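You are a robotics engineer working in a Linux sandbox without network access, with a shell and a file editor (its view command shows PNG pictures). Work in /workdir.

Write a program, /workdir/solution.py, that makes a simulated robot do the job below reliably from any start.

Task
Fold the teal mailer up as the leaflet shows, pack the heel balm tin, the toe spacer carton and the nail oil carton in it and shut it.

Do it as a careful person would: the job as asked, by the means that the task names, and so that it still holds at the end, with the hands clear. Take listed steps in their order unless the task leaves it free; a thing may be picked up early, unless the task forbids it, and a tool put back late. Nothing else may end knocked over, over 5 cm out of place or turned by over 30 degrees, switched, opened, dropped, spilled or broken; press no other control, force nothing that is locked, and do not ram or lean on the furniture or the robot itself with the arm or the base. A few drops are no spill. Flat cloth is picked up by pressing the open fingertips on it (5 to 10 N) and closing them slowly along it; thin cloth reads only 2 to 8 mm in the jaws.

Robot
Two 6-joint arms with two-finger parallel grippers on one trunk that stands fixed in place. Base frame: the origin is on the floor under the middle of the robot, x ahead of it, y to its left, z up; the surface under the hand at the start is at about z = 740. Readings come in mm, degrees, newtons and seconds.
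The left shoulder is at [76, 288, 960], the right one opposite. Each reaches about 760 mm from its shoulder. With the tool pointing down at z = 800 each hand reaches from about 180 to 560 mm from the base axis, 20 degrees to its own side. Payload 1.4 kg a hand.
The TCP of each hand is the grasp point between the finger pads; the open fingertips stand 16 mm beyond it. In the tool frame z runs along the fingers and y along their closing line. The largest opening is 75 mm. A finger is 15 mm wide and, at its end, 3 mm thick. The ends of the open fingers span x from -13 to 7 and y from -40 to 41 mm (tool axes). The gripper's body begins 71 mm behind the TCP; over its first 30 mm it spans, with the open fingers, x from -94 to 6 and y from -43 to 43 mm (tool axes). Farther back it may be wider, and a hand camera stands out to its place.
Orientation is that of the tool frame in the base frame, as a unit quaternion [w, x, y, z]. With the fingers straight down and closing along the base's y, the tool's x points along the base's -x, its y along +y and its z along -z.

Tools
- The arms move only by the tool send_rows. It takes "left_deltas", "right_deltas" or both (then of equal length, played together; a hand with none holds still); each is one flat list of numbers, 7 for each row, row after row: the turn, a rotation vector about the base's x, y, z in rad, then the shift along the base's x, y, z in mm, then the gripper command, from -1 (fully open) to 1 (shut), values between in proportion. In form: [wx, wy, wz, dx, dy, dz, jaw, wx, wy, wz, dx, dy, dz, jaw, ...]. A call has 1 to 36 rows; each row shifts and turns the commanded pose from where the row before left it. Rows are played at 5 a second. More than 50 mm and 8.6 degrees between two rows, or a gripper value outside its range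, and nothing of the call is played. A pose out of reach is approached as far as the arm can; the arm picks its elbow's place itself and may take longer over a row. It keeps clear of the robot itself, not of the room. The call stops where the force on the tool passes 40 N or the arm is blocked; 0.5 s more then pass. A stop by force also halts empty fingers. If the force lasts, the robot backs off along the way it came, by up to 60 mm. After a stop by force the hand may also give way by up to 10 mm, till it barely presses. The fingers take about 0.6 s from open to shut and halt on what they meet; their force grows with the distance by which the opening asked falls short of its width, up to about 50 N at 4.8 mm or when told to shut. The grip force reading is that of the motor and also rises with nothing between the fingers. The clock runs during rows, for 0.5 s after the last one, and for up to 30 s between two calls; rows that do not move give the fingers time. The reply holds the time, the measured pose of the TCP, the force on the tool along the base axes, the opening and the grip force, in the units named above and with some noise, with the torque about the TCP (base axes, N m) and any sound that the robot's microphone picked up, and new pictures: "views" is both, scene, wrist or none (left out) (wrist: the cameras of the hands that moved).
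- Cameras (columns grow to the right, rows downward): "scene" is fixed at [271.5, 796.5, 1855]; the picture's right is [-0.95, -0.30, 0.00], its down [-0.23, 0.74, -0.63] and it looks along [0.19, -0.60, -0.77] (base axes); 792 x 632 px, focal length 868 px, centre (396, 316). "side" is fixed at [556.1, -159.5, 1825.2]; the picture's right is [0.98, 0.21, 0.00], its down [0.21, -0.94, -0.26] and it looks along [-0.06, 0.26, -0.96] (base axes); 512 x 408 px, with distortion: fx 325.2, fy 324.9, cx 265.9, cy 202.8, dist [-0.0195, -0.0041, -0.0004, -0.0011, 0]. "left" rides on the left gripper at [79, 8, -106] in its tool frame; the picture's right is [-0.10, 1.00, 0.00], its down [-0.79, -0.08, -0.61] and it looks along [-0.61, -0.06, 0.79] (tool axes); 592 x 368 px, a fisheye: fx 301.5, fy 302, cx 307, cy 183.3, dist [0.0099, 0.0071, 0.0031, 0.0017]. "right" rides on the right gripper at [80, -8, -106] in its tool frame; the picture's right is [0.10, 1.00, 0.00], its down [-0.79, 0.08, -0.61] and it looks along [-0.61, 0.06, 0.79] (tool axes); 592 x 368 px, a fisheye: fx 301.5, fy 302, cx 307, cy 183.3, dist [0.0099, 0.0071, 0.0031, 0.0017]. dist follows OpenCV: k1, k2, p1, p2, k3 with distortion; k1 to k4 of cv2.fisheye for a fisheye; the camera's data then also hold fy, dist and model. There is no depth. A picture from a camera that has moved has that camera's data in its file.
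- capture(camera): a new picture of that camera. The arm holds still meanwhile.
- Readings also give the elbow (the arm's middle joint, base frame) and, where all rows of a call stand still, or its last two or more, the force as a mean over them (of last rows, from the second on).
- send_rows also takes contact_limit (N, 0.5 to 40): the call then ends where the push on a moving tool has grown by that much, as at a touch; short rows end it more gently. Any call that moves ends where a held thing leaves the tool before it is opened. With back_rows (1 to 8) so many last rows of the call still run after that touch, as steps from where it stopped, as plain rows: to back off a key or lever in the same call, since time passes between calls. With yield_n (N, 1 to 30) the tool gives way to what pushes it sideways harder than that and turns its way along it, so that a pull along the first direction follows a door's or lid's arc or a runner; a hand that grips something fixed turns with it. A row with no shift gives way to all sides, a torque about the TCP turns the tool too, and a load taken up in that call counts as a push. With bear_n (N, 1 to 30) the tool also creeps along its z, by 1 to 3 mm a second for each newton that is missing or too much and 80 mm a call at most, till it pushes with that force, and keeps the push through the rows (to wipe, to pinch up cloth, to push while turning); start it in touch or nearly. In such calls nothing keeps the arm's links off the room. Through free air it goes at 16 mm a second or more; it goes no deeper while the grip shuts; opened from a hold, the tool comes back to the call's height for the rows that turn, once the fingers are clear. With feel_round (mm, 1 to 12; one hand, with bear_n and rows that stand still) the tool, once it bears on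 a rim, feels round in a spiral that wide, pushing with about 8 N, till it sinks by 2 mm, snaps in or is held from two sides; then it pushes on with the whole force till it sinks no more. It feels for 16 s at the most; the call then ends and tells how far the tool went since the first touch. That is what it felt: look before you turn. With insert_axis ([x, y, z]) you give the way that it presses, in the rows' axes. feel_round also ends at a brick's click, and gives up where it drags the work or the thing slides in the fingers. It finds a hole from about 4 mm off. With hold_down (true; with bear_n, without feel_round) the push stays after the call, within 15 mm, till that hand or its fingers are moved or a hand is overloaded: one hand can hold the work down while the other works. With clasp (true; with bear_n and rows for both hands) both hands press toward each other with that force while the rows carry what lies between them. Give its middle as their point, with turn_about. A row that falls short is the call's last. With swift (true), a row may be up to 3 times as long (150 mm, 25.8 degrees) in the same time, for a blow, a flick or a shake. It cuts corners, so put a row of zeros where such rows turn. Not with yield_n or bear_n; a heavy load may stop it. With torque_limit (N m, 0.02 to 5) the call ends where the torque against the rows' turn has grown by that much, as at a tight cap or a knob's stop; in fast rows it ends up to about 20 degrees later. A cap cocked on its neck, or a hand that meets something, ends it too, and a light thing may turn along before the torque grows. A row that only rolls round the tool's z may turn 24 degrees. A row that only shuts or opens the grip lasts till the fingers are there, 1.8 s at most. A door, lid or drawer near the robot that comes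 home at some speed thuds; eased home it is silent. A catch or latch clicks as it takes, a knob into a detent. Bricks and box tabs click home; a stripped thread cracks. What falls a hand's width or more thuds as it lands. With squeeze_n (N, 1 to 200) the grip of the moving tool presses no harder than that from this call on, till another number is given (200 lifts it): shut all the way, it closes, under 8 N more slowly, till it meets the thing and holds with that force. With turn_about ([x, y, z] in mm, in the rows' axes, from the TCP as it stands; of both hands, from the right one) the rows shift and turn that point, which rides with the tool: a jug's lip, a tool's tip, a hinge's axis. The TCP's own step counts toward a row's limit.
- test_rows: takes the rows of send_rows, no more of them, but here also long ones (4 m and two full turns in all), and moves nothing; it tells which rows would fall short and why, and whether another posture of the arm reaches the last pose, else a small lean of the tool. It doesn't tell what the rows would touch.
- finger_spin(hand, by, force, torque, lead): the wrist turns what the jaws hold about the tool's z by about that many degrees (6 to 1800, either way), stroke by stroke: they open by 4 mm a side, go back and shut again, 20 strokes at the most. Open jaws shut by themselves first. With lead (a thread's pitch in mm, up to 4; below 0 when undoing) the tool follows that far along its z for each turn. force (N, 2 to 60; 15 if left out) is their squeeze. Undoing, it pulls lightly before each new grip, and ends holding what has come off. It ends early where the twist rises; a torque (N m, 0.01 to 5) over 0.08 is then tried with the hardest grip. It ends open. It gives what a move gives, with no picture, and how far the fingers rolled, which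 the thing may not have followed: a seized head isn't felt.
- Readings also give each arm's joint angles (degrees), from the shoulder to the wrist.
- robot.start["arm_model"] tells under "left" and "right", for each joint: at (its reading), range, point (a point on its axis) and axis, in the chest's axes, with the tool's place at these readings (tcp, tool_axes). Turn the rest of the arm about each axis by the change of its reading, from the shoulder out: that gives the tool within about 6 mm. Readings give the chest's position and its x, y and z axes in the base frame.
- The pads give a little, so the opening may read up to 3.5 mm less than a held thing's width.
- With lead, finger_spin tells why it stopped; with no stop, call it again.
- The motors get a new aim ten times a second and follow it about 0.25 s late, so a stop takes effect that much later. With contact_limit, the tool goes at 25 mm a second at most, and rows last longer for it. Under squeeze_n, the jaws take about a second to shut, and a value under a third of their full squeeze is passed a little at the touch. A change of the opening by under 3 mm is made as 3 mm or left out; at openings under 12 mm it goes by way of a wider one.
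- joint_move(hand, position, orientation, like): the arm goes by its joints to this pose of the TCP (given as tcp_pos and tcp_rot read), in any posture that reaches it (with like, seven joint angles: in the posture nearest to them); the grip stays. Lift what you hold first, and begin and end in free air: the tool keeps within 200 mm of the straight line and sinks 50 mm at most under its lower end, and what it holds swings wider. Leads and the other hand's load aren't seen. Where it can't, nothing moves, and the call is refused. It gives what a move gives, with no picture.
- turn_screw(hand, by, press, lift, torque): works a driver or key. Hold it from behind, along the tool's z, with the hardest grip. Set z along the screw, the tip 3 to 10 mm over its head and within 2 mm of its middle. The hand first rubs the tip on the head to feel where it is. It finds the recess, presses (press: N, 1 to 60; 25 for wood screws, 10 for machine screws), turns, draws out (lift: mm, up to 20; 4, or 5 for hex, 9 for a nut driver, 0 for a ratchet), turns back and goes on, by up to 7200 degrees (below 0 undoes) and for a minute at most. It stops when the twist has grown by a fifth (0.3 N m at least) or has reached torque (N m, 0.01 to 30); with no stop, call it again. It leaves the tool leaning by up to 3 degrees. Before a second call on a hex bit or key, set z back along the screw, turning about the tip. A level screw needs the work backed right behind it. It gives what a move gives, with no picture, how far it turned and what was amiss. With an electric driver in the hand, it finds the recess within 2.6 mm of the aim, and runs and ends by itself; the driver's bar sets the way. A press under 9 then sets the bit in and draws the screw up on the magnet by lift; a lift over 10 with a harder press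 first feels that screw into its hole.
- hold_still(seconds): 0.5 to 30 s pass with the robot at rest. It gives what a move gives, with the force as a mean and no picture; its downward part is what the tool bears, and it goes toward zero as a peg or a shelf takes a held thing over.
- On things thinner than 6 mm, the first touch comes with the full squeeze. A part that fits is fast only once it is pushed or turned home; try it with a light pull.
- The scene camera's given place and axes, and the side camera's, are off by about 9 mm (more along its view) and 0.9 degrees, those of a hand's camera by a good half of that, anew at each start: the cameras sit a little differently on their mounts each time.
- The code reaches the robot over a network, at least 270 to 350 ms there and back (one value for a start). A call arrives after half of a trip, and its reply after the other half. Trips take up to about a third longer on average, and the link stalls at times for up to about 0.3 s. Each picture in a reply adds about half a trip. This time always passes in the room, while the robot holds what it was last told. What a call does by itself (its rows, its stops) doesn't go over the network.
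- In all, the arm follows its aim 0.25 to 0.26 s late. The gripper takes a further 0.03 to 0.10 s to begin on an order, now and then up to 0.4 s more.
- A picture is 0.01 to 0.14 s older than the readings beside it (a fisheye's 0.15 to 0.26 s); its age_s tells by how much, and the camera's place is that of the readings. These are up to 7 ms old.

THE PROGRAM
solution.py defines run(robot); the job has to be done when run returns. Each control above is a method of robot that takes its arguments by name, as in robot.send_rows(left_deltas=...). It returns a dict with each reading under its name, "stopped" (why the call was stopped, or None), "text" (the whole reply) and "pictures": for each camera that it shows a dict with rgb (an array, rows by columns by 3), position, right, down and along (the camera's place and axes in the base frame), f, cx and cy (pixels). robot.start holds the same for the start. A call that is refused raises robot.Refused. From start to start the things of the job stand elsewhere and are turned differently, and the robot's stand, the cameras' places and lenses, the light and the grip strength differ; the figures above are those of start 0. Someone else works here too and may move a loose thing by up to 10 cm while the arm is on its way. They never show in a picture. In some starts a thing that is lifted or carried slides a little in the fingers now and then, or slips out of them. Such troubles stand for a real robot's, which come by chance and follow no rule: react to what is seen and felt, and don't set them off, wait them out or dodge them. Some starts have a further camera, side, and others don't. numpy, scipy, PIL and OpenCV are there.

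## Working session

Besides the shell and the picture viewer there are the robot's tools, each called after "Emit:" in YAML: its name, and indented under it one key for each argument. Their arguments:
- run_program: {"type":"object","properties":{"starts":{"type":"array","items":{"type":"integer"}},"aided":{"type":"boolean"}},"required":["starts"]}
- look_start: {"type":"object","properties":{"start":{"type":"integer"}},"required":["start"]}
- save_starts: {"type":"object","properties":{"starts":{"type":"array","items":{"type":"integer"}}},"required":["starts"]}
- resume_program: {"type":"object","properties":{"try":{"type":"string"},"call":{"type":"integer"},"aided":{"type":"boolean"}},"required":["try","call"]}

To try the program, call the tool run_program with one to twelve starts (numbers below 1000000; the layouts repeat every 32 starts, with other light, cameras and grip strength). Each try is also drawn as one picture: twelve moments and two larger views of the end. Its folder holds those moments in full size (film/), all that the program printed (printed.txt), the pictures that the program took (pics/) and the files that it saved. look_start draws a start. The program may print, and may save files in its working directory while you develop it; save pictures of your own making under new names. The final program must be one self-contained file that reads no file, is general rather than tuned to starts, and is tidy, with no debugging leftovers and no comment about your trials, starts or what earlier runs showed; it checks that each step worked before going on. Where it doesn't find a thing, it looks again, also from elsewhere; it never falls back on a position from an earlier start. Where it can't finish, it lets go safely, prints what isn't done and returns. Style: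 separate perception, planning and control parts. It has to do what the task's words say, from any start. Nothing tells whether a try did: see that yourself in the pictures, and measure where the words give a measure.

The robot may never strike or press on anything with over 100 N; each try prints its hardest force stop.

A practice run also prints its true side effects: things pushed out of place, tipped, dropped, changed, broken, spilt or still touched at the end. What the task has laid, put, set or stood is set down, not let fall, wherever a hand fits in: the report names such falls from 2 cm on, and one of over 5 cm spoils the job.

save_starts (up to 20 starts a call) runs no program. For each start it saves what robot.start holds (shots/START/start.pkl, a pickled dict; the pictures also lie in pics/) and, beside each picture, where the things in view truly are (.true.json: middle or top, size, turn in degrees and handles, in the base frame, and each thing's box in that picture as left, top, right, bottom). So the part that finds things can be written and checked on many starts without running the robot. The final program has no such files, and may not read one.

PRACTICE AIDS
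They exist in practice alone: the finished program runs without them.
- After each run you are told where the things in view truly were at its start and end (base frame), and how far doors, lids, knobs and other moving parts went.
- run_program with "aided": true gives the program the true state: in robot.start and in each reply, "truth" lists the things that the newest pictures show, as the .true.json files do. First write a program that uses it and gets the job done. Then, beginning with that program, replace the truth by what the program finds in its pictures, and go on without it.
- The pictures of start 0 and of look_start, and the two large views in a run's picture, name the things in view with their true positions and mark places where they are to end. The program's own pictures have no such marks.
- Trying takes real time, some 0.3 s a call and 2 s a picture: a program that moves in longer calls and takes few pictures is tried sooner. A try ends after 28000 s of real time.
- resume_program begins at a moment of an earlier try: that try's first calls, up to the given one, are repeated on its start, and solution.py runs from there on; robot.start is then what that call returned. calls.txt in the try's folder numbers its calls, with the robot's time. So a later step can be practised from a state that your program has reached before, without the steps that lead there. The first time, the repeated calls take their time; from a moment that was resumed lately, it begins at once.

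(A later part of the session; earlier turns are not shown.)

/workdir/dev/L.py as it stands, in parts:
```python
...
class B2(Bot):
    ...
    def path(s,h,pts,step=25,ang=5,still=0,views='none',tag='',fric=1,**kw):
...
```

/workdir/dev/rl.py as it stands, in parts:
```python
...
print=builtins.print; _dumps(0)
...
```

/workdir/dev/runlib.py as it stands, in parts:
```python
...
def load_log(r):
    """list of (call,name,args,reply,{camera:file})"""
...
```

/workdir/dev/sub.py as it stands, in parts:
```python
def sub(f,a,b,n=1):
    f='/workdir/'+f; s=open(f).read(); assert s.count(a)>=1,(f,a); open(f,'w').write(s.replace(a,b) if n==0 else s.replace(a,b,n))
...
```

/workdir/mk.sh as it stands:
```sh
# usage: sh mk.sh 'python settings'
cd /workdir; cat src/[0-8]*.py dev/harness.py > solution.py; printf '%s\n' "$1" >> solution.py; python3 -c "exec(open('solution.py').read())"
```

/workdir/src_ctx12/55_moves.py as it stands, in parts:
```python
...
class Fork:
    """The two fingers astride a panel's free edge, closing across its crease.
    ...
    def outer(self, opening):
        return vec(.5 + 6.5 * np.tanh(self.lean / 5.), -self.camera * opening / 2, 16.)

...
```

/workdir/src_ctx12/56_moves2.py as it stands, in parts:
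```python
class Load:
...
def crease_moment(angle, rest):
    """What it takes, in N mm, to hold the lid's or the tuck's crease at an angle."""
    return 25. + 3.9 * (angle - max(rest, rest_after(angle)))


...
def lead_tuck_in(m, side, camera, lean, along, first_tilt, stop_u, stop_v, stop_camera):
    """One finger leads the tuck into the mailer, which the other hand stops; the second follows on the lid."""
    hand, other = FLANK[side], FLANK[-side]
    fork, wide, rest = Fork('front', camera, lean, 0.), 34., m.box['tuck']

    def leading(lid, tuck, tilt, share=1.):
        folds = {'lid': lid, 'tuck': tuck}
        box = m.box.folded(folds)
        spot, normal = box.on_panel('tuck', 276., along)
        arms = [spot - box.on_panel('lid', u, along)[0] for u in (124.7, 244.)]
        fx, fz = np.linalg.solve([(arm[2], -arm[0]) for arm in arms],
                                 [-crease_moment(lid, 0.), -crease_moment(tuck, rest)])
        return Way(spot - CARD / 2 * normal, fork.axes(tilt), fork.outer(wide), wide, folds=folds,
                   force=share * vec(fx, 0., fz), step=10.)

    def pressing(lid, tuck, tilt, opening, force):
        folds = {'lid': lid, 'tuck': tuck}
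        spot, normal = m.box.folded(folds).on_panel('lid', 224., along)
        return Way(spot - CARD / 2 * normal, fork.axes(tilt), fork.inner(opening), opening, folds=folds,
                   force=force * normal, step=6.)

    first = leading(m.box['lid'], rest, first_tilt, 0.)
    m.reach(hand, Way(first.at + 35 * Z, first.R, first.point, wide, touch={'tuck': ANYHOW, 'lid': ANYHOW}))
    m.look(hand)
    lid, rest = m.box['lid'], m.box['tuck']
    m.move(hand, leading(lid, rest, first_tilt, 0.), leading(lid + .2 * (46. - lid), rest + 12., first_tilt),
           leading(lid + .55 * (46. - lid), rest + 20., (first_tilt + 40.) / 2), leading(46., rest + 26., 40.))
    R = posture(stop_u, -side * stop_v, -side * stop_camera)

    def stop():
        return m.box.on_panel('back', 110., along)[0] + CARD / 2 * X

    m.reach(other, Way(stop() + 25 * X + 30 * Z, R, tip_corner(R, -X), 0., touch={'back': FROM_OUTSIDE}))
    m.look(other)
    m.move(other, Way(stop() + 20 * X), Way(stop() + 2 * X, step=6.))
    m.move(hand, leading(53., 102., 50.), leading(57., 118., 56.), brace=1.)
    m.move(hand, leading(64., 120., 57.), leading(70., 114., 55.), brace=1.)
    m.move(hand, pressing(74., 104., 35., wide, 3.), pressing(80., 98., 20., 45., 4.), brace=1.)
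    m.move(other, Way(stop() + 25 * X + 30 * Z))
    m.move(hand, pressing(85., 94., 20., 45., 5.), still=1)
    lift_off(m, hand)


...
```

View /workdir/v/a.png

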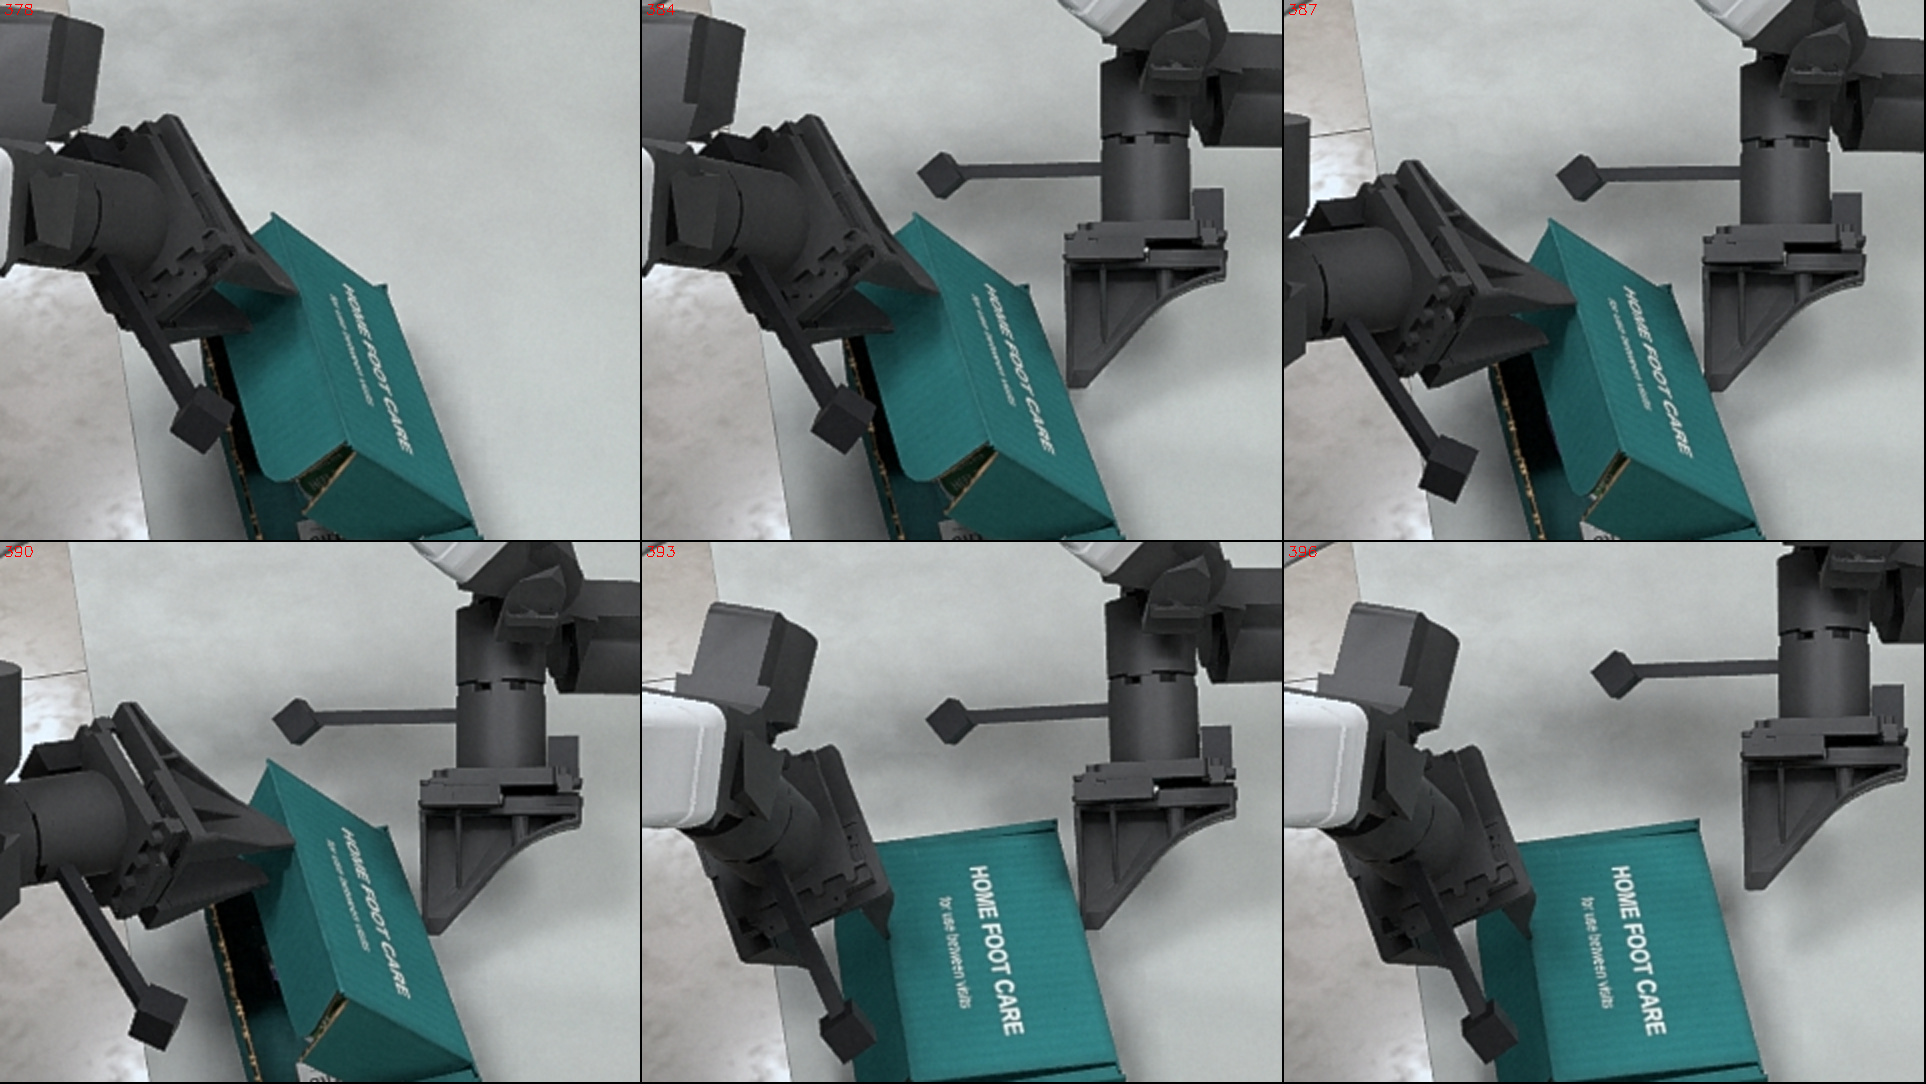

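```bash
cd /workdir && cat dev/rl.py dev/runlib.py | head -80; python3 - <<'E'
import sys; sys.path.insert(0,'dev')
from runlib import *
log=load_log('060')
for e in log:
    if e[0] in (377,383,386,389,392):
        print(e[0],e[1]); r=e[3]
        print(r['text'][:900])
E
```

```text
"""load a run: R=Run('041:3'); R.reading(call); R.state(call) -> (sight mean, box) valid at that call"""
import os; os.environ['OPENBLAS_NUM_THREADS']='1'
import glob,sys
exec(''.join(open(f).read()+'\n' for f in sorted(glob.glob('/workdir/src/[0-8]*.py'))+['/workdir/dev/harness.py']))
print=builtins.print; _dumps(0)
class Run:
    def __init__(s,n):
        s.d=glob.glob('/workdir/runs/'+(n.replace(':','_start') if ':' in n else n+'*'))[0]
        s.log={e[0]:e for e in pickle.load(open(s.d+'/log.pkl','rb'))}; s.looks=pickle.load(open(s.d+'/looks.pkl','rb'))
    def reading(s,c): return s.log[c][3]
    def state(s,c):
        k=min(k for k in s.looks if k>c); d=pickle.loads(s.looks[k])[0]; return d['mean']
    def tool(s,c,hand):
        """estimated TCP and axes in the mailer's frame as last seen"""
        st=s.state(c); q=inverse(hand,*tool_pose(s.reading(c),hand))[0]+joint_offsets(st,hand); *_,p,R=forward(hand,q); T,o=frame_of(st[PLACE]); return (p-o)@T,T.T@R
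    def pictures(s,c):
        """pictures of the captures that end at call c"""
        import json
        files=sorted(glob.glob(s.d+'/pics/*.png')); caps=[k for k in sorted(s.log) if s.log[k][4]]; files=dict(zip(caps,files[len(files)-len(caps):])); out=[]
        while c in files:
            P=json.load(open(files[c][:-4]+'.json')); P['rgb']=cv2.imread(files[c])[...,::-1].copy(); cam=s.log[c][4][0]; out.insert(0,(cam,P)); c-=1
            if cam=='scene': break
        return out
import pickle,glob,json,cv2,numpy as np,os
def rundir(r): return sorted(glob.glob('/workdir/runs/'+(str(r).replace(':','_start') if ':' in str(r) else f'{int(r):03d}_*')))[0]
def load_log(r):
    """list of (call,name,args,reply,{camera:file})"""
    d=rundir(r); log=pickle.load(open(d+'/log.pkl','rb')); out=[]
    files=sorted(glob.glob(d+'/pics/*.png')); first=os.path.basename(files[0])[:3]
    need=sum(len(e[4]) for e in log); files=files[len(files)-need:] if need else []
    for c,name,k,rep,cams in log:
        pics={}
        for cam in cams:
            f=next(f for f in files if f.endswith(cam+'.png')); files.remove(f); pics[cam]=f
        out.append((c,name,k,rep,pics))
    return out
def picture(f):
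    P=json.load(open(f[:-4]+'.json')); P['rgb']=cv2.imread(f)[...,::-1].copy(); return P
377 send_rows
time_s: 890.6
left_tcp_pos: [317.9, 366.2, 1024.7]
left_tcp_rot: [0.121, 0.053, 0.971, -0.197]
left_force: [2.3, 0.7, 0.9]
left_moment: [0.0, -0.04, 0.05]
left_width: 39.8
left_grasp_force: 0.0
left_joint angles: [-26.1, 5.1, 0.0, 90.6, 83.1, 63.3, -32.1]
left_elbow: [98.9, 318.9, 1222.9]
right_tcp_pos: [342.5, 127.1, 903.8]
right_tcp_rot: [-0.389, 0.695, -0.596, 0.101]
right_force: [1.1, 2.9, 2.8]
right_moment: [-0.05, 0.02, 0.01]
right_width: 34.0
right_grasp_force: 0.0
right_joint angles: [66.8, 29.9, 0.0, 98.1, 9.3, 113.0, -41.0]
right_elbow: [119.9, -159.9, 1189.0]
right joints allow a turn about the tool's z of: [160.0, -70.0]
chest position: [0.1, -0.1, 960.0]
chest axes: [[1.0, 0.0, 0.0], [0.0, 1.0, 0.0], [0.0, 0.0, 1.0]]
383 send_rows
time_s: 899.2
left_tcp_pos: [456.0, 148.0, 803.8]
left_tcp_rot: [-0.03, 0.136, 0.888, -0.438]
left_force: [5.8, 1.8, -1.0]
left_moment: [0.02, -0.03, -0.02]
left_width: 0.0
left_grasp_force: 41.2
left_joint angles: [4.4, 61.6, 0.0, 66.5, 62.4, 38.6, -18.1]
left_elbow: [312.1, 280.9, 1085.0]
right_tcp_pos: [342.0, 127.1, 903.6]
right_tcp_rot: [-0.388, 0.696, -0.596, 0.102]
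right_force: [0.0, 0.1, 2.3]
right_moment: [0.03, 0.02, 0.05]
right_width: 34.0
right_grasp_force: 0.1
right_joint angles: [66.9, 30.0, 0.0, 98.1, 9.4, 113.1, -41.0]
right_elbow: [119.9, -159.9, 1189.0]
left joints allow a turn about the tool's z of: [100.0, -140.0]
chest position: [0.1, -0.1, 960.0]
chest axes: [[1.0, 0.0, 0.0], [0.0, 1.0, 0.0], [0.0, 0.0, 1.0]]
386 send_rows
time_s: 902.0
left_tcp_pos: [452.1, 146.2, 803.1]
left_tcp_rot: [-0.037, 0.134, 0.887, -0.44]
left_force: [7.9, 1.7, -0.9]
left_moment: [0.04, 0.01, 0.04]
left_width: 0.0
left_grasp_force: 40.3
left_joint angles: [4.6, 61.6, 0.0, 67.1, 62.6, 38.4, -18.1]
left_elbow: [311.0, 280.0, 1084.9]
right_tcp_pos: [342.5, 126.9, 886.7]
right_tcp_rot: [-0.485, 0.656, -0.539, 0.21]
right_force: [-6.9, -3.3, 9.1]
right_moment: [-0.14, -0.03, 0.0]
right_width: 34.4
right_grasp_force: 2.2
right_joint angles: [71.2, 34.5, 0.0, 110.1, -20.1, 128.6, -50.9]
right_elbow: [114.1, -140.0, 1178.0]
left joints allow a turn about the tool's z of: [100.0, -140.0]
right joints allow a turn about the tool's z of: [170.0, -60.0]
chest position: [-0.1, -0.1, 960.0]
chest axes: [[1.0, 0.0, 0.0002], [0.0, 1.0, 0.0], [-0.0002, 0.0, 1.0]]
389 send_rows
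time_s: 904.6
left_tcp_pos: [452.4, 145.6, 802.3]
left_tcp_rot: [-0.036, 0.132, 0.887, -0.441]
left_force: [5.8, 1.8, 0.7]
left_moment: [0.1, -0.01, -0.03]
left_width: 0.0
left_grasp_force: 40.7
left_joint angles: [4.6, 61.6, 0.0, 67.3, 62.1, 38.4, -17.7]
left_elbow: [310.9, 280.1, 1086.0]
right_tcp_pos: [344.5, 129.2, 885.5]
right_tcp_rot: [-0.503, 0.635, -0.544, 0.22]
right_force: [-8.2, -5.7, 10.9]
right_moment: [-0.13, -0.18, -0.02]
right_width: 34.7
right_grasp_force: 3.2
right_joint angles: [71.7, 36.1, 0.0, 110.2, -24.4, 131.1, -50.8]
right_elbow: [115.1, -133.1, 1172.9]
left joints allow a turn about the tool's z of: [100.0, -140.0]
right joints allow a turn about the tool's z of: [170.0, -70.0]
chest position: [-0.1, -0.2, 960.0]
chest axes: [[1.0, 0.0, 0.0002], [0.0, 1.0, 0.0001], [-0.0002, -0.0001, 1.0]]
392 send_rows
time_s: 908.1
left_tcp_pos: [464.2, 146.9, 803.9]
left_tcp_rot: [-0.01, 0.144, 0.888, -0.437]
left_force: [4.3, 0.7, -2.4]
left_moment: [0.04, -0.05, 0.02]
left_width: 0.0
left_grasp_force: 41.1
left_joint angles: [4.4, 61.2, 0.0, 66.5, 60.1, 38.5, -17.9]
left_elbow: [311.1, 281.2, 1086.9]
right_tcp_pos: [305.3, 129.8, 823.5]
right_tcp_rot: [-0.245, 0.721, -0.647, -0.039]
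right_force: [-2.4, -3.9, 3.1]
right_moment: [0.05, -0.13, 0.0]
right_width: 45.4
right_grasp_force: 0.1
right_joint angles: [64.2, 39.2, 0.0, 91.3, 20.9, 93.3, -32.9]
right_elbow: [141.0, -132.1, 1165.0]
left joints allow a turn about the tool's z of: [100.0, -140.0]
right joints allow a turn about the tool's z of: [150.0, -80.0]
chest position: [0.1, -0.1, 960.0]
chest axes: [[1.0, 0.0, 0.0], [0.0, 1.0, 0.0], [0.0, 0.0, 1.0]]
```

```bash
cd /workdir && cat dev/harness.py
```

```text
# ---- dev harness (appended to src) ----
import pickle, os, time, traceback, copy
np.set_printoptions(precision=1,suppress=True,linewidth=200)
TRUTH_NAME={'front':'front wall','back':'back wall','lid':'lid','tuck':'tuck'}
for _f in ('left','right'):
    TRUTH_NAME.update({f'{_f} front ear':f'{_f} front ear',f'{_f} back ear':f'{_f} back ear',f'{_f} outer':f'{_f} outer wall',f'{_f} top':f'{_f} wall top',f'{_f} inner':f'{_f} inner wall',f'{_f} wing':f'{_f} lid wing'})
SHORT={n:''.join(w[0] for w in n.split()).upper() if ' ' in n else n[:2] for n in INDEX}
def truth_of(things):
    T={}
    for t in things: T.setdefault(t['name'],t)
    ang={n:T['teal mailer '+k]['now'] for n,k in TRUTH_NAME.items() if 'teal mailer '+k in T and 'now' in T['teal mailer '+k]}
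    for k in T:
        if k.startswith('teal mailer tuck'): ang['tuck']=T[k]['now']
    place=None
    if 'teal mailer' in T:
        m=T['teal mailer']; A=[(0,0)];B=[m['centre'][:2]]
        for k,uv in (('front wall',(-61.5,0)),('back wall',(61.5,0)),('left outer wall',(0,103)),('right outer wall',(0,-103))):
            if 'teal mailer '+k in T: A.append(uv);B.append(T['teal mailer '+k]['pivot'][:2])
        A=np.array(A,float);B=np.array(B,float); yaw=m['yaw']+90.
        if len(A)>=4:
            a=A-A.mean(0);b=B-B.mean(0); y2=np.degrees(np.arctan2((a[:,0]*b[:,1]-a[:,1]*b[:,0]).sum(),(a*b).sum()))
            yaw=yaw+np.clip(wrap(y2-yaw),-.5,.5)
        c=B.mean(0)-rz(yaw)[:2,:2]@A.mean(0); place=vec(*c,wrap(yaw))
    return place,ang,T
DIG=0; THR=3
def fmt(ang,all=False): return ' '.join(f'{SHORT[n]}={a:.{DIG}f}' for n,a in ang.items() if all or abs(a)>1.5)

import io, builtins
LOG=[]
def log(*a): LOG.append(' '.join(map(str,a)))
def print(*a): log(*a); builtins.print(*a)
def ints(v): return '['+' '.join(f'{x:.0f}' for x in v)+']'
class Recorder:
    def __init__(s,robot,first): s.robot=robot; s.start=robot.start; s.calls=first; s.log=[]; s.Refused=robot.Refused; s.truth=[]
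    def __getattr__(s,name):
        f=getattr(s.robot,name)
        def g(*a,**k):
            r=f(*a,**k); s.calls+=1
            s.log.append((s.calls,name,k,{x:y for x,y in r.items() if x!='pictures'},list(r.get('pictures',{}))))
            extra=[l for l in r.get('text','').split('\n') if not re.match(r'(time_s|left_|right_|chest|right joints|left joints)',l)]
            if any(extra) and name in('send_rows','hold_still'): log('   TEXT',s.calls,str(extra)[:230])
            if r.get('pictures'): s.truth=list(r.get('truth',[]))+s.truth
            return r
        return g
class DevHands(Hands):
    def note(s,hand,tag):
        T,o=frame_of(s.box.place)
        log(f'      ~{s.robot.calls} {tag} {hand[0]} at',ints(s.here(hand)[0]),'short',ints(s.shortfall(hand)@T),'w',s.reading[hand+'_width'])
    def move(s,hand,*ways,**k):
        snap=SNAP.get(CUR[0])
        if snap and SPLIT and len(ways)>1:
            for w in ways: s.move(hand,w,**k)
            return
        try: super().move(hand,*ways,**k)
        finally: s.note(hand,'move')
        if snap: s.photograph(*snap); s.compare('peek')
    def travel(s,hand,goal):
        try: super().travel(hand,goal)
        finally: s.note(hand,'travel')
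    def photograph(s,*c): s.robot.truth=[]; return super().photograph(*c)
    def compare(s,tag,before=None):
        place,ang,T=truth_of(s.robot.truth); b=s.box
        if place is None: return log(f'   [{s.robot.calls}] {tag}',ints(b.place),' '.join(f'{SHORT[n]}={b[n]:.0f}' for n in INDEX if before is None or abs(b[n]-before[INDEX[n]])>4))
        e=b.place-place; e[2]=wrap(e[2]); tilt=T['teal mailer'].get('tilt'); last=s.__dict__.setdefault('lastT',{})
        log(f'   [{s.robot.calls}] {tag}',ints(place),'err',ints(e),' '.join(f'{SHORT[n]}={a:.0f}({b[n]-a:+.0f})' for n,a in ang.items() if abs(a-last.get(n,0))>THR or (abs(b[n]-a)>6 and tag!='peek')),f'TILT {tilt}' if tilt else '')
        last.update({n:a for n,a in ang.items() if abs(a-last.get(n,0))>THR})
    def observe(s,*hands):
        before=s.sight.mean[ANGLES].copy(); exp=s.box.place.copy(); pre=_dumps(({k:v for k,v in s.sight.__dict__.items() if k!='fit'},s.box,s.touched,{k:v for k,v in s.reading.items() if k not in('pictures','truth')}))
        seen=s.seen=super().observe(*hands); LOOKS[s.robot.calls]=pre; d=s.box.place-exp
        s.compare('look '+''.join(h[0] for h in hands)+f' {s.sight.fit.agreement:.2f}'+('' if seen else ' UNSEEN')+(' moved'+ints(d) if np.abs(d).max()>6 else ''),before); return seen
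    def item_err(s,item,tag):
        T=truth_of(s.robot.truth)[2].get(item.name)
        log(f'   [{s.robot.calls}] {tag} {item.name[:4]}',ints(item.place),f'top {item.top:.0f} q {LASTQ[0]:.2f}',*(['true',ints(T['centre']),T['yaw'],'tilt',T.get('tilt')] if T else []))
    def look_at(s,item):
        try: super().look_at(item)
        finally: s.item_err(item,'look_at')
LASTQ=[0]; _find_thing=find_thing
def find_thing(*a,**k):
    r=_find_thing(*a,**k); LASTQ[0]=r[1]; return r
class Enough(Exception): pass
class DevJob(Job):
    def mark(s):
        m=s.m; MARKS[m.robot.calls]=_dumps(s)
    def steps(s):
        skip=bool(FROM)
        for name,done,advance in super().steps():
            skip=skip and not name.startswith(FROM)
            if skip: continue
            def go(name=name,advance=advance):
                s.mark()
                if STOP and name.startswith(STOP): raise Enough()
                s.count[name]+=1
                if s.count[name]>MAXTRY: raise Enough()
                if not s.m.__dict__.get('seen',True): raise Enough()
                log(f'# {name} @{s.m.robot.calls} t={s.m.reading["time_s"]:.0f} real={time.time()-T0:.0f}'); advance()
            yield name,done,go
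    def spot(s,item,*a,**k):
        r=super().spot(item,*a,**k); s.m.item_err(item,f'spot {r}'); return r
    def find_board(s,*a):
        super().find_board(*a); T=truth_of(s.m.robot.truth)[2].get('order board'); log(f'   board',ints(s.board.place),f'q {LASTQ[0]:.2f}',*([ints(T['centre']),T['yaw']] if T else []))
    def attempt(s,move,options,least):
        c,room=tune(s.m,move,options); r=Rehearsal(s.m); move(r,**c); M=r.margins(); i=M.min(0).argmin()
        log(f' = {move.__name__} {COLS[i]}={room:.0f}@{M[:,i].argmin()}/{len(M)}{"" if room>=least else " REFUSED"}',' '.join(f'{k}={v:.0f}' if not isinstance(v,str) else v for k,v in c.items() if isinstance(v,(float,int,str,np.floating)))[:110],ints(c['route'][-1]) if len(c.get('route',())) else '')
        CUR[0]=move.__name__
        try:
            if room>=least: move(s.m,**c)
        finally: CUR[0]=None
        return room>=least
COLS=['Lik','Lbox','Ltab','Lblk','Ltrunk','Rik','Rbox','Rtab','Rblk','Rtrunk','arms']
MARKS={}; LOOKS={}; CUR=[None]; SNAP={}; SPLIT=False; STOP=None; FROM=None; MAXTRY=7; T0=time.time(); RESUME=None
def _dumps(o):
    import sys,types
    mod=sys.modules.setdefault('solmod',types.ModuleType('solmod'))
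    for k,v in list(globals().items()):
        if isinstance(v,(type,types.FunctionType)) and getattr(v,'__module__',None) in (globals().get('__name__'),'solmod','builtins',None) and getattr(v,'__qualname__','')==k:
            v.__module__='solmod'; setattr(mod,k,v)
    return pickle.dumps(o)
DevHands.__getstate__=lambda s:{**{k:v for k,v in s.__dict__.items() if k not in('robot','pictures')},'reading':{k:v for k,v in s.reading.items() if k not in('pictures','truth')}}
Sight.__getstate__=lambda s:{k:v for k,v in s.__dict__.items() if k!='fit'}
def run(robot):
    global T0; T0=time.time(); LOG.clear(); MARKS.clear(); LOOKS.clear()
    rec=Recorder(robot,RESUME[1] if RESUME else 0); job=None
    try:
        if RESUME:
            d=[x for x in os.listdir('/workdir/runs') if x.startswith(RESUME[0])][0]; _dumps(0)
            MARKS.update({k:v for k,v in pickle.load(open(f'/workdir/runs/{d}/marks.pkl','rb')).items() if k<=RESUME[1]})
            job=pickle.loads(MARKS[RESUME[1]]); job.m.robot=rec; job.count.clear(); job.m.observe(*SIDE)
            if 'prepare' in globals(): prepare(job)
        else:
            m=DevHands(rec,Sight()); m.first_look(); job=DevJob(m)
        print('UNDONE',job.work()[:1])
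    except Enough: print('stopped')
    except Exception: print(traceback.format_exc()[-900:])
    finally:
        print('wall',time.strftime('%H:%M:%S',time.gmtime(T0)),time.strftime('%H:%M:%S',time.gmtime()),'calls',rec.calls,'time',job and job.m.reading['time_s'],'real',round(time.time()-T0))
        for n,o in (('marks',MARKS),('looks',LOOKS),('log',rec.log)): pickle.dump(o,open(n+'.pkl','wb'))
        open('trace.txt','w').write('\n'.join(LOG)+'\n')
```

```bash
cd /workdir && cat dev/sub.py; grep -n "push_home" src/*.py; sed -n 1,116p src/20_arm.py
```

```text
def sub(f,a,b,n=1):
    f='/workdir/'+f; s=open(f).read(); assert s.count(a)>=1,(f,a); open(f,'w').write(s.replace(a,b) if n==0 else s.replace(a,b,n))
def between(f,a,b,new):
    f='/workdir/'+f; s=open(f).read(); i=s.index(a); j=s.index(b,i) if b else len(s); open(f,'w').write(s[:i]+new+s[j:])
src/50_plan.py:190:    def push_home(self, *_, **__):
src/55_moves.py:279:    m.push_home('left', -Z, 24.)
src/55_moves.py:439:    m.push_home(hand, -X, push + 2.)
src/56_moves2.py:187:    m.push_home(hand, -Z, 24.)
src/60_control.py:190:    def push_home(self, hand, direction, most=14.):
# ======================================================================
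# Model of the robot
# ======================================================================

SIDE = {'left': 1., 'right': -1.}
OTHER = {'left': 'right', 'right': 'left'}
JOINT_LOW = vec(-148, -88, 2, -88, 2, -118)
JOINT_HIGH = vec(173, 118, 175, 88, 178, 118)
JOINT_STIFFNESS = vec(1.25, 1.25, 1.5, .35, .23, .2)     # N m per degree
UPPER_ARM, FOREARM, WRIST_LINK, ELBOW_BEND = 264., 252.3, 73.9, 13.76
WRIST_TO_TCP = vec(44., 0., 166.3)
TIP, PALM = vec(0., 0., 16.), vec(6., 0., -71.)
OPEN = 75.


def shoulder(hand):
    return vec(60., 300. * SIDE[hand], 960.)


def forward(hand, q):
    """Shoulder, elbow, wrist, wrist centre, TCP and tool axes at joint angles q."""
    s = SIDE[hand]
    q = np.moveaxis(np.asarray(q, float), -1, 0)
    swing = rz(-s * q[0])
    start = shoulder(hand) + 20. * swing[..., 0]
    elbow = start + UPPER_ARM * (swing @ ry(q[1]))[..., 2]
    wrist = elbow + FOREARM * (swing @ ry(q[1] + q[2] - ELBOW_BEND))[..., 2]
    pitched = swing @ ry(q[1] + q[2] + q[3])
    centre = wrist + WRIST_LINK * pitched[..., 2]
    R = pitched @ rx(s * (90. - q[4])) @ rz(-s * q[5])
    return start, elbow, wrist, centre, centre + R @ WRIST_TO_TCP, R


def inverse(hand, p, R):
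    """Joint angles for a tool pose, and how far inside the arm's limits it is."""
    s = SIDE[hand]
    d = p - R @ WRIST_TO_TCP - shoulder(hand)
    swing = np.degrees(np.arctan2(d[..., 1], d[..., 0]))
    M = rz(-swing) @ R
    pitch = (np.degrees(np.arctan2(M[..., 0, 2], M[..., 2, 2])) + 30.) % 360. - 30.
    yaw = np.degrees(np.arcsin(np.clip(-M[..., 1, 2], -1., 1.)))
    N = rx(-yaw) @ ry(-pitch) @ M
    roll = np.degrees(np.arctan2(N[..., 1, 0], N[..., 0, 0]))
    out = np.hypot(d[..., 0], d[..., 1]) - 20. - WRIST_LINK * sin(pitch)
    up = d[..., 2] - WRIST_LINK * cos(pitch)
    span = np.hypot(out, up)
    fold = (span ** 2 - UPPER_ARM ** 2 - FOREARM ** 2) / (2 * UPPER_ARM * FOREARM)
    elbow = np.degrees(np.arccos(np.clip(fold, -1., 1.)))
    lift = np.degrees(np.arctan2(out, up)
                      - np.arctan2(FOREARM * sin(elbow), UPPER_ARM + FOREARM * cos(elbow)))
    q = np.stack([-s * swing, lift, elbow + ELBOW_BEND, pitch - lift - elbow - ELBOW_BEND,
                  90. - s * yaw, -s * roll], -1)
    margin = np.minimum(q - JOINT_LOW, JOINT_HIGH - q).min(-1)
    return q, np.minimum(margin, 0.5 * (UPPER_ARM + FOREARM - span))


def wind_up(hand, q, point, force):
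    """How far beyond each of a stack of postures to command the joints for a push at a tool point."""
    *_, p, R = forward(hand, q[:, None] + np.vstack([np.zeros(6), 0.01 * np.eye(6)]))
    moved = p + apply(R, point[:, None])
    levers = (moved[:, 1:] - moved[:, :1]) / 1000. / np.radians(0.01)
    return apply(levers, force) / JOINT_STIFFNESS


def hand_shape():
    """Balls that stand for the hand: centres, radii and the finger (0: none) of each."""
    balls = []
    depth = (0, 16, 36, 46, 61, 78)
    back_edge, thickness = (-6, -20, -48, -62, -94, -94), (3, 7, 14, 18, 24, 24)
    for finger, d in itertools.product((1, -1), (0, 6, 12, 19, 27, 36, 46, 56, 68)):
        back, half = np.interp(d, depth, back_edge), np.interp(d, depth, thickness) / 2
        for x in np.linspace(7 - half, back + half, 2 + d // 19):
            balls.append((x, finger * half, 16 - d, half, finger))
    balls += [(x, y, -78, 17, 0) for x in (-9, -32, -55, -79) for y in (-28, 0, 28)]
    balls += [(-44, 0, z, 34, 0) for z in (-115, -140, -166, -185)]
    balls += [(x, 0, z, r, 0) for x, z, r in ((5, -135, 9), (20, -131, 8), (35, -127, 8),
                                              (50, -122, 8), (63, -118, 8), (83, -111, 20))]
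    balls = np.array(balls, float)
    return balls[:, :3], balls[:, 3], balls[:, 4]


HAND_CENTRES, HAND_RADII, HAND_FINGER = hand_shape()
RADII = np.r_[HAND_RADII, [34., 34., 36., 42.], [40.] * 7, [40.] * 5]
IS_FINGER = np.r_[HAND_FINGER != 0, [False] * 16]
IS_CAMERA = np.r_[HAND_CENTRES[:, 0] > 10., [False] * 16]
FROM_TIP = np.r_[16. - HAND_CENTRES[:, 2], [300.] * 16]
IS_HAND = (FROM_TIP < 100.) & ~IS_CAMERA


def arm_balls(hand, q, opening):
    """Centres of the balls that cover hand and arm, for a stack of postures."""
    start, elbow, wrist, centre, p, R = forward(hand, q)
    local = HAND_CENTRES + opening[:, None, None] / 2 * HAND_FINGER[:, None] * Y
    across = heading(90. - SIDE[hand] * q[:, 0])
    motor, above = np.cross(unit(centre - wrist), across), np.cross(unit(wrist - elbow), across)
    links = [a[:, None] + (b - a)[:, None] * np.arange(1, n + 1)[:, None] / n for a, b, n in (
        (centre, centre + 74. * motor, 2), (centre, wrist, 2),
        (wrist + 10. * above, elbow + 25. * above, 7), (elbow, start, 5))]
    return np.concatenate([local @ transposed(R) + p[:, None]] + links, 1)


def gap_to_trunk(balls):
    """Room between each ball of hand and wrist and the plate that carries the arms."""
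    b = balls[:, :-12]
    ahead = np.maximum(b[..., 0] - np.where(IS_CAMERA[:-12], 150., 183.), 0.)
    return np.hypot(ahead, np.maximum(b[..., 2] - 880., 0.)) - RADII[:-12] - 12.


def gap_between_arms(a, b):
    """Room between the arms beyond what the robot itself insists on."""
    big = RADII > 6.
    a, b, r = a[:, big], b[:, big], (RADII + np.where(IS_CAMERA, 4., 12.))[big]
    square = (a * a).sum(2)[:, :, None] + (b * b).sum(2)[:, None] - 2 * a @ transposed(b)
    return (np.sqrt(np.maximum(square, 0.)) - r[:, None] - r).min((1, 2))
```

```bash
cd /workdir && for d in runs/053_start* runs/059_start*; do echo $d; awk '/= lead_tuck_in/{f=1;n=0} f&&/~.*move r/{n++; if(n<=5) printf "%s | ", $0} /= press_lid/{f=0; print ""}' $d/trace.txt | sed 's/ *~[0-9]* move r at \[[^]]*\] short//g; s/ w [0-9.]*//g' | cut -c1-200; done
```

```text
runs/053_start1
 [-9 -3 -12] | [-9 -1 -11] | [-15 -0 -18] | [-8 -3 -7] | [-7 -4 -15] | 
runs/053_start2
 [-9 -3 -13] | [-8 -0 -13] | [-14 0 -20] | [-0 0 3] | [1 0 4] | 
runs/053_start22
 [-11 -0 -9] | [-8 2 -8] | [-15 3 -17] | [-9 -1 -5] | [-9 -2 -12] | 
runs/053_start3
 [-12 -2 -13] | [-17 -3 -37] | [-26 -6 -61] | [10 -7 4] | [10 -7 -2] | [-3 7 5] | [-4 8 2] | [-11 7 -11] | [-0 3 5] | [-1 2 -3] | 





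runs/053_start4
 [-8 -1 -8] | [-13 -4 -31] | [-22 -7 -54] | [18 4 18] | [21 11 26] | [0 4 6] | [-8 -1 -15] | [-16 -3 -37] | [9 -2 10] | [9 -2 5] | [-4 4 6] | [-4 5 7] | [-13 4 -8] | [-4 1 6] | [-5 -1 -2] | 




runs/053_start6
 [-15 -2 -11] | [-15 -6 -32] | [-24 -9 -56] | [7 -8 5] | [7 -8 -1] | [-4 9 8] | [-5 8 6] | [-13 7 -8] | [-0 4 11] | [-0 3 11] | 
runs/053_start7
runs/053_start9
 [-11 -5 -2] | [-13 -6 2] | [-20 -7 -8] | [-9 -7 -1] | [-8 -8 -8] | 






runs/059_start0
 [-9 -3 -8] | [-7 1 -8] | [-13 3 -13] | [-10 0 -3] | [-11 0 -12] | 
runs/059_start14
 [-9 -3 -10] | [-8 0 -9] | [-13 1 -16] | [-4 -1 4] | [-2 1 7] | 
runs/059_start16
 [-11 -3 -7] | [-10 -1 -6] | [-15 -1 -15] | [-7 -4 3] | [-3 -2 8] | 
runs/059_start17
 [-14 2 -11] | [-15 1 -10] | [-19 2 -19] | [-13 -2 -6] | [-13 -3 -14] | 
runs/059_start18
 [-13 -2 -10] | [-14 1 -10] | [-20 2 -18] | [-11 -1 -4] | [-12 -1 -12] | 
runs/059_start20
 [-9 -3 -7] | [-13 -2 -31] | [-24 -5 -53] | [7 -6 4] | [7 -8 -1] | [-3 6 7] | [-1 8 5] | [-8 7 -7] | [-8 1 -1] | [-8 1 -8] | 
runs/059_start5
 [-10 -0 -8] | [-8 3 -7] | [-15 4 -16] | [-2 4 7] | [-2 5 7] | 
runs/059_start8
 [-12 -3 -12] | [-13 -1 -30] | [-24 -3 -55] | [10 -6 7] | [9 -5 2] | 
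```

```bash
cd /workdir && python3 - <<'E'
exec(open('dev/sub.py').read())
f='src/56_moves2.py'
sub(f,"fork, wide, rest = Fork('front', camera, lean, 0.), 34., m.box['tuck']","fork, rest = Fork('front', camera, lean, 0.), m.box['tuck']")
sub(f,"def leading(lid, tuck, tilt, share=1.):","def leading(lid, tuck, tilt, share=1., opening=46.):")
sub(f,"[-crease_moment(lid, 0.), -crease_moment(tuck, rest)])","[-crease_moment(lid, 0.) - 60., -crease_moment(tuck, rest)])")
sub(f,"fork.outer(wide), wide, folds=folds,","fork.outer(opening), opening, folds=folds,")
sub(f,"first.point, wide, touch","first.point, first.opening, touch")
sub(f,"leading(64., 120., 57.), leading(70., 114., 55.), brace=1.)","leading(64., 120., 57., opening=38.), leading(70., 114., 55., opening=34.), brace=1.)")
sub(f,"pressing(74., 104., 35., wide, 3.)","pressing(74., 104., 35., 34., 3.)")
E
sh mk.sh "RESUME=('059_start8',369); FROM='shut'; SNAP={'lead_tuck_in':('scene',)}; MAXTRY=2"; sed -n 1,110p src/55_moves.py
```

```text
# ======================================================================
# Planning: the moves
# ======================================================================

NO_FORCE = np.zeros(3)


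def rest_after(angle):
    """Where a crease comes to rest after it was folded this far."""
    return max(0.56 * (angle - 7.), 0.)


def posture(lean_u, lean_v, camera):
    """Tool axes: the hand leans over the mailer by these angles, its camera toward an azimuth."""
    return rotation(vec(-lean_v, lean_u, 0.)) @ rz(camera + 180.) @ DOWN


def leaning(azimuth, lean, tilt):
    """Tool axes with the camera toward an azimuth; the hand leans that way, and tilts across it."""
    return rz(azimuth) @ rx(tilt) @ ry(lean) @ rz(180.) @ DOWN


def tip_corner(R, direction):
    """The point of the shut fingertips that leads in this direction."""
    d = direction @ R
    return vec(.5 + 6.5 * np.tanh(8. * d[0]), 3. * np.tanh(8. * d[1]), 16.)


class Fork:
    """The two fingers astride a panel's free edge, closing across its crease.

    The outer finger is the one beyond the edge.  `camera` (1 or -1) is the side
    of the hand's camera and `lean` the hand's lean along the crease, toward it.
    """

    def __init__(self, name, camera, lean, along):
        panel = PANELS[INDEX[name]]
        self.name, self.azimuth, self.camera, self.lean = name, panel.inward, camera, lean
        self.inward = heading(panel.inward)
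        self.crease = panel.crease + along * panel.axis + CARD / 2 * Z
        self.length = ((panel.crease - panel.corners) @ self.inward).max()

    def axes(self, tilt):
        """The hand leans outward, over the free edge, by tilt."""
        return (rz(self.azimuth) @ ry(-tilt) @ rx(-self.camera * self.lean)
                @ rz(180. + 90. * self.camera) @ DOWN)

    def outer(self, opening):
        return vec(.5 + 6.5 * np.tanh(self.lean / 5.), -self.camera * opening / 2, 16.)

    def inner(self, opening):
        return self.outer(-opening)

    def ray(self, angle):
        return sin(angle) * Z - cos(angle) * self.inward

    def on_panel(self, angle, radius):
        return self.crease + radius * self.ray(angle)


def press_down(m, hand, spot, R, opening, force):
    """Pins something flat to the table with the fingertips."""
    m.reach(hand, Way(spot + 35 * Z, R, tip_corner(R, -Z), opening))
    m.look(hand)
    m.move(hand, Way(spot + 6 * Z, R, step=12.), Way(spot, step=3.), Way(force=-force * Z))


@tunable(u=(-30, 30, 150), v=(-60, 0, 60), lean=(-25, 0, 25), camera=(0, 180, 360))
def drag_blank(m, hand, route, u, v, lean, camera):
    """Slides the flat blank under the open fingertips."""
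    press_down(m, hand, vec(u, v, CARD), leaning(camera, lean, 0.), OPEN, 13.)
    spot, R = m.here(hand)
    ways, last = [], m.box.place
    for place in route:
        forth = unit((place - last) * (X + Y)) @ rz(place[2])
        ways.append(Way(spot, R, force=4.5 * forth - 13 * Z, place=place, step=12.))
        last = place
    m.move(hand, *ways, still=2)
    m.move(hand, Way(force=NO_FORCE), Way(spot + 35 * Z))


@tunable(lean=(-35, 3, 35), along=(-75, -50, 75), tilt=(37, 48, 48))
def pry_up(m, hand, camera, lean, along, tilt, inset):
    """Lifts the flat front wall: one finger pins the crease, the other pinches the edge and rises."""
    name = 'front'
    fork = Fork(name, camera, lean, along)
    foot = fork.on_panel(0., -inset) + CARD / 2 * Z
    m.reach(hand, Way(foot + 35 * Z, fork.axes(3.), fork.inner(OPEN), OPEN, touch={name: ANYHOW}))
    m.look(hand)
    m.move(hand, Way(foot + 6 * Z, step=10.), Way(foot, step=2.), Way(force=-16 * Z), still=1)
    m.move(hand, Way(force=2 * fork.inward - 16 * Z, shut=True), still=5, squeeze=10.)
    m.check_grip(hand, fork.length - 15., OPEN - 2.)
    m.move(hand, Way(R=fork.axes(-4.), turn=1., force=5 * fork.inward - 25 * Z, folds={name: 7.}))
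    m.move(hand, Way(rows=2), Way(R=fork.axes(-tilt), turn=1.8, folds={name: tilt}), squeeze=15.)
    rest = rest_after(tilt + 2.)
    m.move(hand, Way(R=fork.axes(-rest), turn=5., force=-5 * Z, folds={name: rest}), Way(shut=False, rows=2),
           Way(foot + 5 * Z, force=NO_FORCE), Way(foot + 35 * Z))


def take_hold(m, hand, fork, tilt, deepest):
    """Clamps a raised panel; gives the grip's distance from the crease and the angle that the panel had."""
    name = fork.name

    def layout():
        angle = m.box[name]
        slant = min(tilt, 90. - angle)
        return angle, slant, min(deepest, fork.length * sin(angle) / cos(slant))

    def outer_at(angle):
        return fork.on_panel(angle, fork.length) - depth * fork.ray(90. - slant) - CARD / 2 * fork.inward
```

Emit:
resume_program:
  try: "059_start8"
  call: 369
  aided: true

```text
start 8: the program ran to its end; ended at 943 s after 41 calls; force stops 0; side effects: none; picture: runs/061_start8/film.png
truly, at the start (base frame, mm): teal mailer middle [355.0, 279.0, 741.0], turned -89.0 degrees; heel balm tin middle [345.0, -125.0, 756.0], turned -76.0 degrees; teal mailer inside top [359.0, 279.0, 743.0], turned -89.0 degrees; toe spacer carton middle [421.0, -98.0, 756.0], turned -70.0 degrees; nail oil carton middle [492.0, -73.0, 757.0], turned -65.0 degrees; teal mailer front wall middle [262.0, 278.0, 741.0], turned to 0.0 degrees (shut 90.0, open 0.0); teal mailer back wall middle [448.0, 280.0, 741.0], turned to -0.0 degrees (shut 90.0, open 0.0); teal mailer left outer wall middle [353.0, 414.0, 741.0], turned to 0.0 degrees (shut 90.0, open 0.0); teal mailer left front ear middle [262.0, 405.0, 741.0], turned to 0.0 degrees (shut 90.0, open 0.0); teal mailer right outer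 wall middle [356.0, 144.0, 741.0], turned to 0.0 degrees (shut 90.0, open 0.0); teal mailer right front ear middle [264.0, 150.0, 741.0], turned to 0.0 degrees (shut 90.0, open 0.0); teal mailer left wall top middle [353.0, 448.0, 741.0], turned to 0.0 degrees (shut 90.0, open 0.0); teal mailer left back ear middle [445.0, 407.0, 741.0], turned to 0.0 degrees (shut 90.0, open 0.0); teal mailer right wall top middle [356.0, 109.0, 741.0], turned to 0.0 degrees (shut 90.0, open 0.0); teal mailer right back ear middle [448.0, 152.0, 741.0], turned to 0.0 degrees (shut 90.0, open 0.0); teal mailer left inner wall middle [352.0, 483.0, 741.0], turned to 0.0 degrees (shut 90.0, open 0.0)
truly, at the end (base frame, mm): teal mailer middle [373.0, 111.0, 741.0], turned -86.0 degrees; heel balm tin middle [373.0, 107.0, 752.0], turned 22.0 degrees; teal mailer inside top [377.0, 111.0, 743.0], turned -86.0 degrees; toe spacer carton middle [382.0, 55.0, 751.0], turned -178.0 degrees; nail oil carton middle [380.0, 162.0, 752.0], turned -171.0 degrees; teal mailer left wall top middle [366.0, 211.0, 805.0], turned to 86.8 degrees (shut 90.0, open 0.0); teal mailer left outer wall middle [366.0, 214.0, 773.0], turned to 89.6 degrees (shut 90.0, open 0.0); teal mailer left lid wing middle [367.0, 203.0, 779.0], turned to 90.2 degrees (shut 90.0, open 0.0); teal mailer left inner wall middle [366.0, 207.0, 774.0], turned to 92.6 degrees (shut 90.0, open 0.0); teal mailer lid middle [373.0, 111.0, 802.0], turned to 91.0 degrees (shut 90.0, open 0.0); teal mailer front wall middle [311.0, 107.0, 773.0], turned to 89.2 degrees (shut 90.0, open 0.0); teal mailer tuck flap middle [314.0, 107.0, 772.0], turned to 88.6 degrees (shut 90.0, open 0.0); teal mailer back wall middle [434.0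, 115.0, 773.0], turned to 91.2 degrees (shut 90.0, open 0.0); order board middle [419.0, -99.0, 744.0], turned -70.0 degrees; teal mailer right wall top middle [380.0, 11.0, 805.0], turned to 89.7 degrees (shut 90.0, open 0.0); teal mailer right lid wing middle [380.0, 20.0, 779.0], turned to 91.9 degrees (shut 90.0, open 0.0)
truly, parts that move: teal mailer front wall turns from 90 (shut) to 0 (open) degrees: 0 at the start, 0 to 89.4 on the way, 89.2 at the end; teal mailer back wall turns from 90 (shut) to 0 (open) degrees: -0 at the start, -0 to 91.2 on the way, 91.2 at the end; teal mailer left outer wall turns from 90 (shut) to 0 (open) degrees: 0 at the start, 0 to 89.6 on the way, 89.6 at the end; teal mailer left front ear turns from 90 (shut) to 0 (open) degrees: 0 at the start, 0 to 89.5 on the way, 89.5 at the end; teal mailer right outer wall turns from 90 (shut) to 0 (open) degrees: 0 at the start, 0 to 89.6 on the way, 89.6 at the end; teal mailer right front ear turns from 90 (shut) to 0 (open) degrees: 0 at the start, 0 to 0 on the way, 0 at the end; teal mailer left wall top turns from 90 (shut) to 0 (open) degrees: 0 at the start, 0 to 86.8 on the way, 86.8 at the end; teal mailer left back ear turns from 90 (shut) to 0 (open) degrees: 0 at the start, 0 to 89.5 on the way, 89.5 at the end
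UNDONE []
wall 21:26:58 21:28:49 calls 410 time 941.3 real 112
```

```bash
cd /workdir && cut -c1-150 runs/061_start8/trace.txt
```

```text
   [372] look lr 0.82 [381 110 4] err [4 -1 -1]  
# shut the lid @372 t=875 real=4
 = lead_tuck_in Lik=11@0/26 lean=22 along=22 first_tilt=40 stop_u=13 stop_v=48 stop_camera=159 side=-1 camera=-1 
      ~374 travel r at [42 22 239] short [-0 -5 -2] w 46.1
   [376] look r 0.79 [381 110 4] err [3 -1 -1]  
      ~377 move r at [-49 22 131] short [-8 -2 -6] w 46.1
   [378] peek [381 110 4] err [3 -1 -1] li=37(+9) tu=92(-11) 
      ~380 travel l at [89 22 80] short [3 1 4] w 0.0
   [382] look l 0.86 [381 110 4] err [5 -1 -1]  
      ~383 move l at [64 22 50] short [-1 3 -1] w 0.0
   [384] peek [381 110 4] err [5 -1 -1]  
      ~385 move r at [-45 22 95] short [-11 3 -5] w 46.3
   [386] peek [381 110 3] err [6 -1 -1] li=46(+12) tu=124(-6) 
      ~387 move r at [-52 22 70] short [-17 5 -15] w 31.9
   [388] peek [380 110 4] err [6 -1 -1] li=58(+12) tu=134(-20) 
      ~389 move r at [-38 22 81] short [-3 2 5] w 44.8
   [390] peek [373 111 4] err [13 -2 -1] li=84(-4) tu=96(+2) 
      ~391 move l at [87 22 80] short [-1 2 -4] w 0.0
   [392] peek [373 111 4] err [13 -2 -1]  
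      ~393 move r at [-39 22 72] short [-2 2 8] w 44.8
   [394] peek [373 111 4] err [13 -2 -1] li=91(-6) tu=89(+5) 
      ~395 move r at [-52 7 117] short [-1 -5 -3] w 44.7
   [396] peek [373 111 4] err [13 -2 -1]  
      ~397 travel l at [-48 255 271] short [0 3 -4] w 0.0
      ~398 travel r at [-83 -466 271] short [-1 -2 -1] w 44.7
   [401] look lr 0.81 moved[-8 1 1] [373 111 4] err [5 -1 -0]  
# shut the lid @401 t=922 real=89
 = press_lid Lik=12@0/8 v=0 lean_u=-10 lean_v=0 camera=180 right 
      ~402 travel r at [-42 -0 97] short [1 -2 5] w 0.0
   [404] look r 0.78 [373 111 4] err [5 -2 -0]  
      ~405 move r at [-42 -0 62] short [2 3 2] w 0.0
      ~406 move r at [-49 -0 112] short [-1 3 -1] w 0.0
      ~407 travel r at [-81 -466 271] short [4 2 -3] w 0.0
   [410] look lr 0.88 [373 111 4] err [6 -1 -1]  
UNDONE []
wall 21:26:58 21:28:49 calls 410 time 941.3 real 112
```

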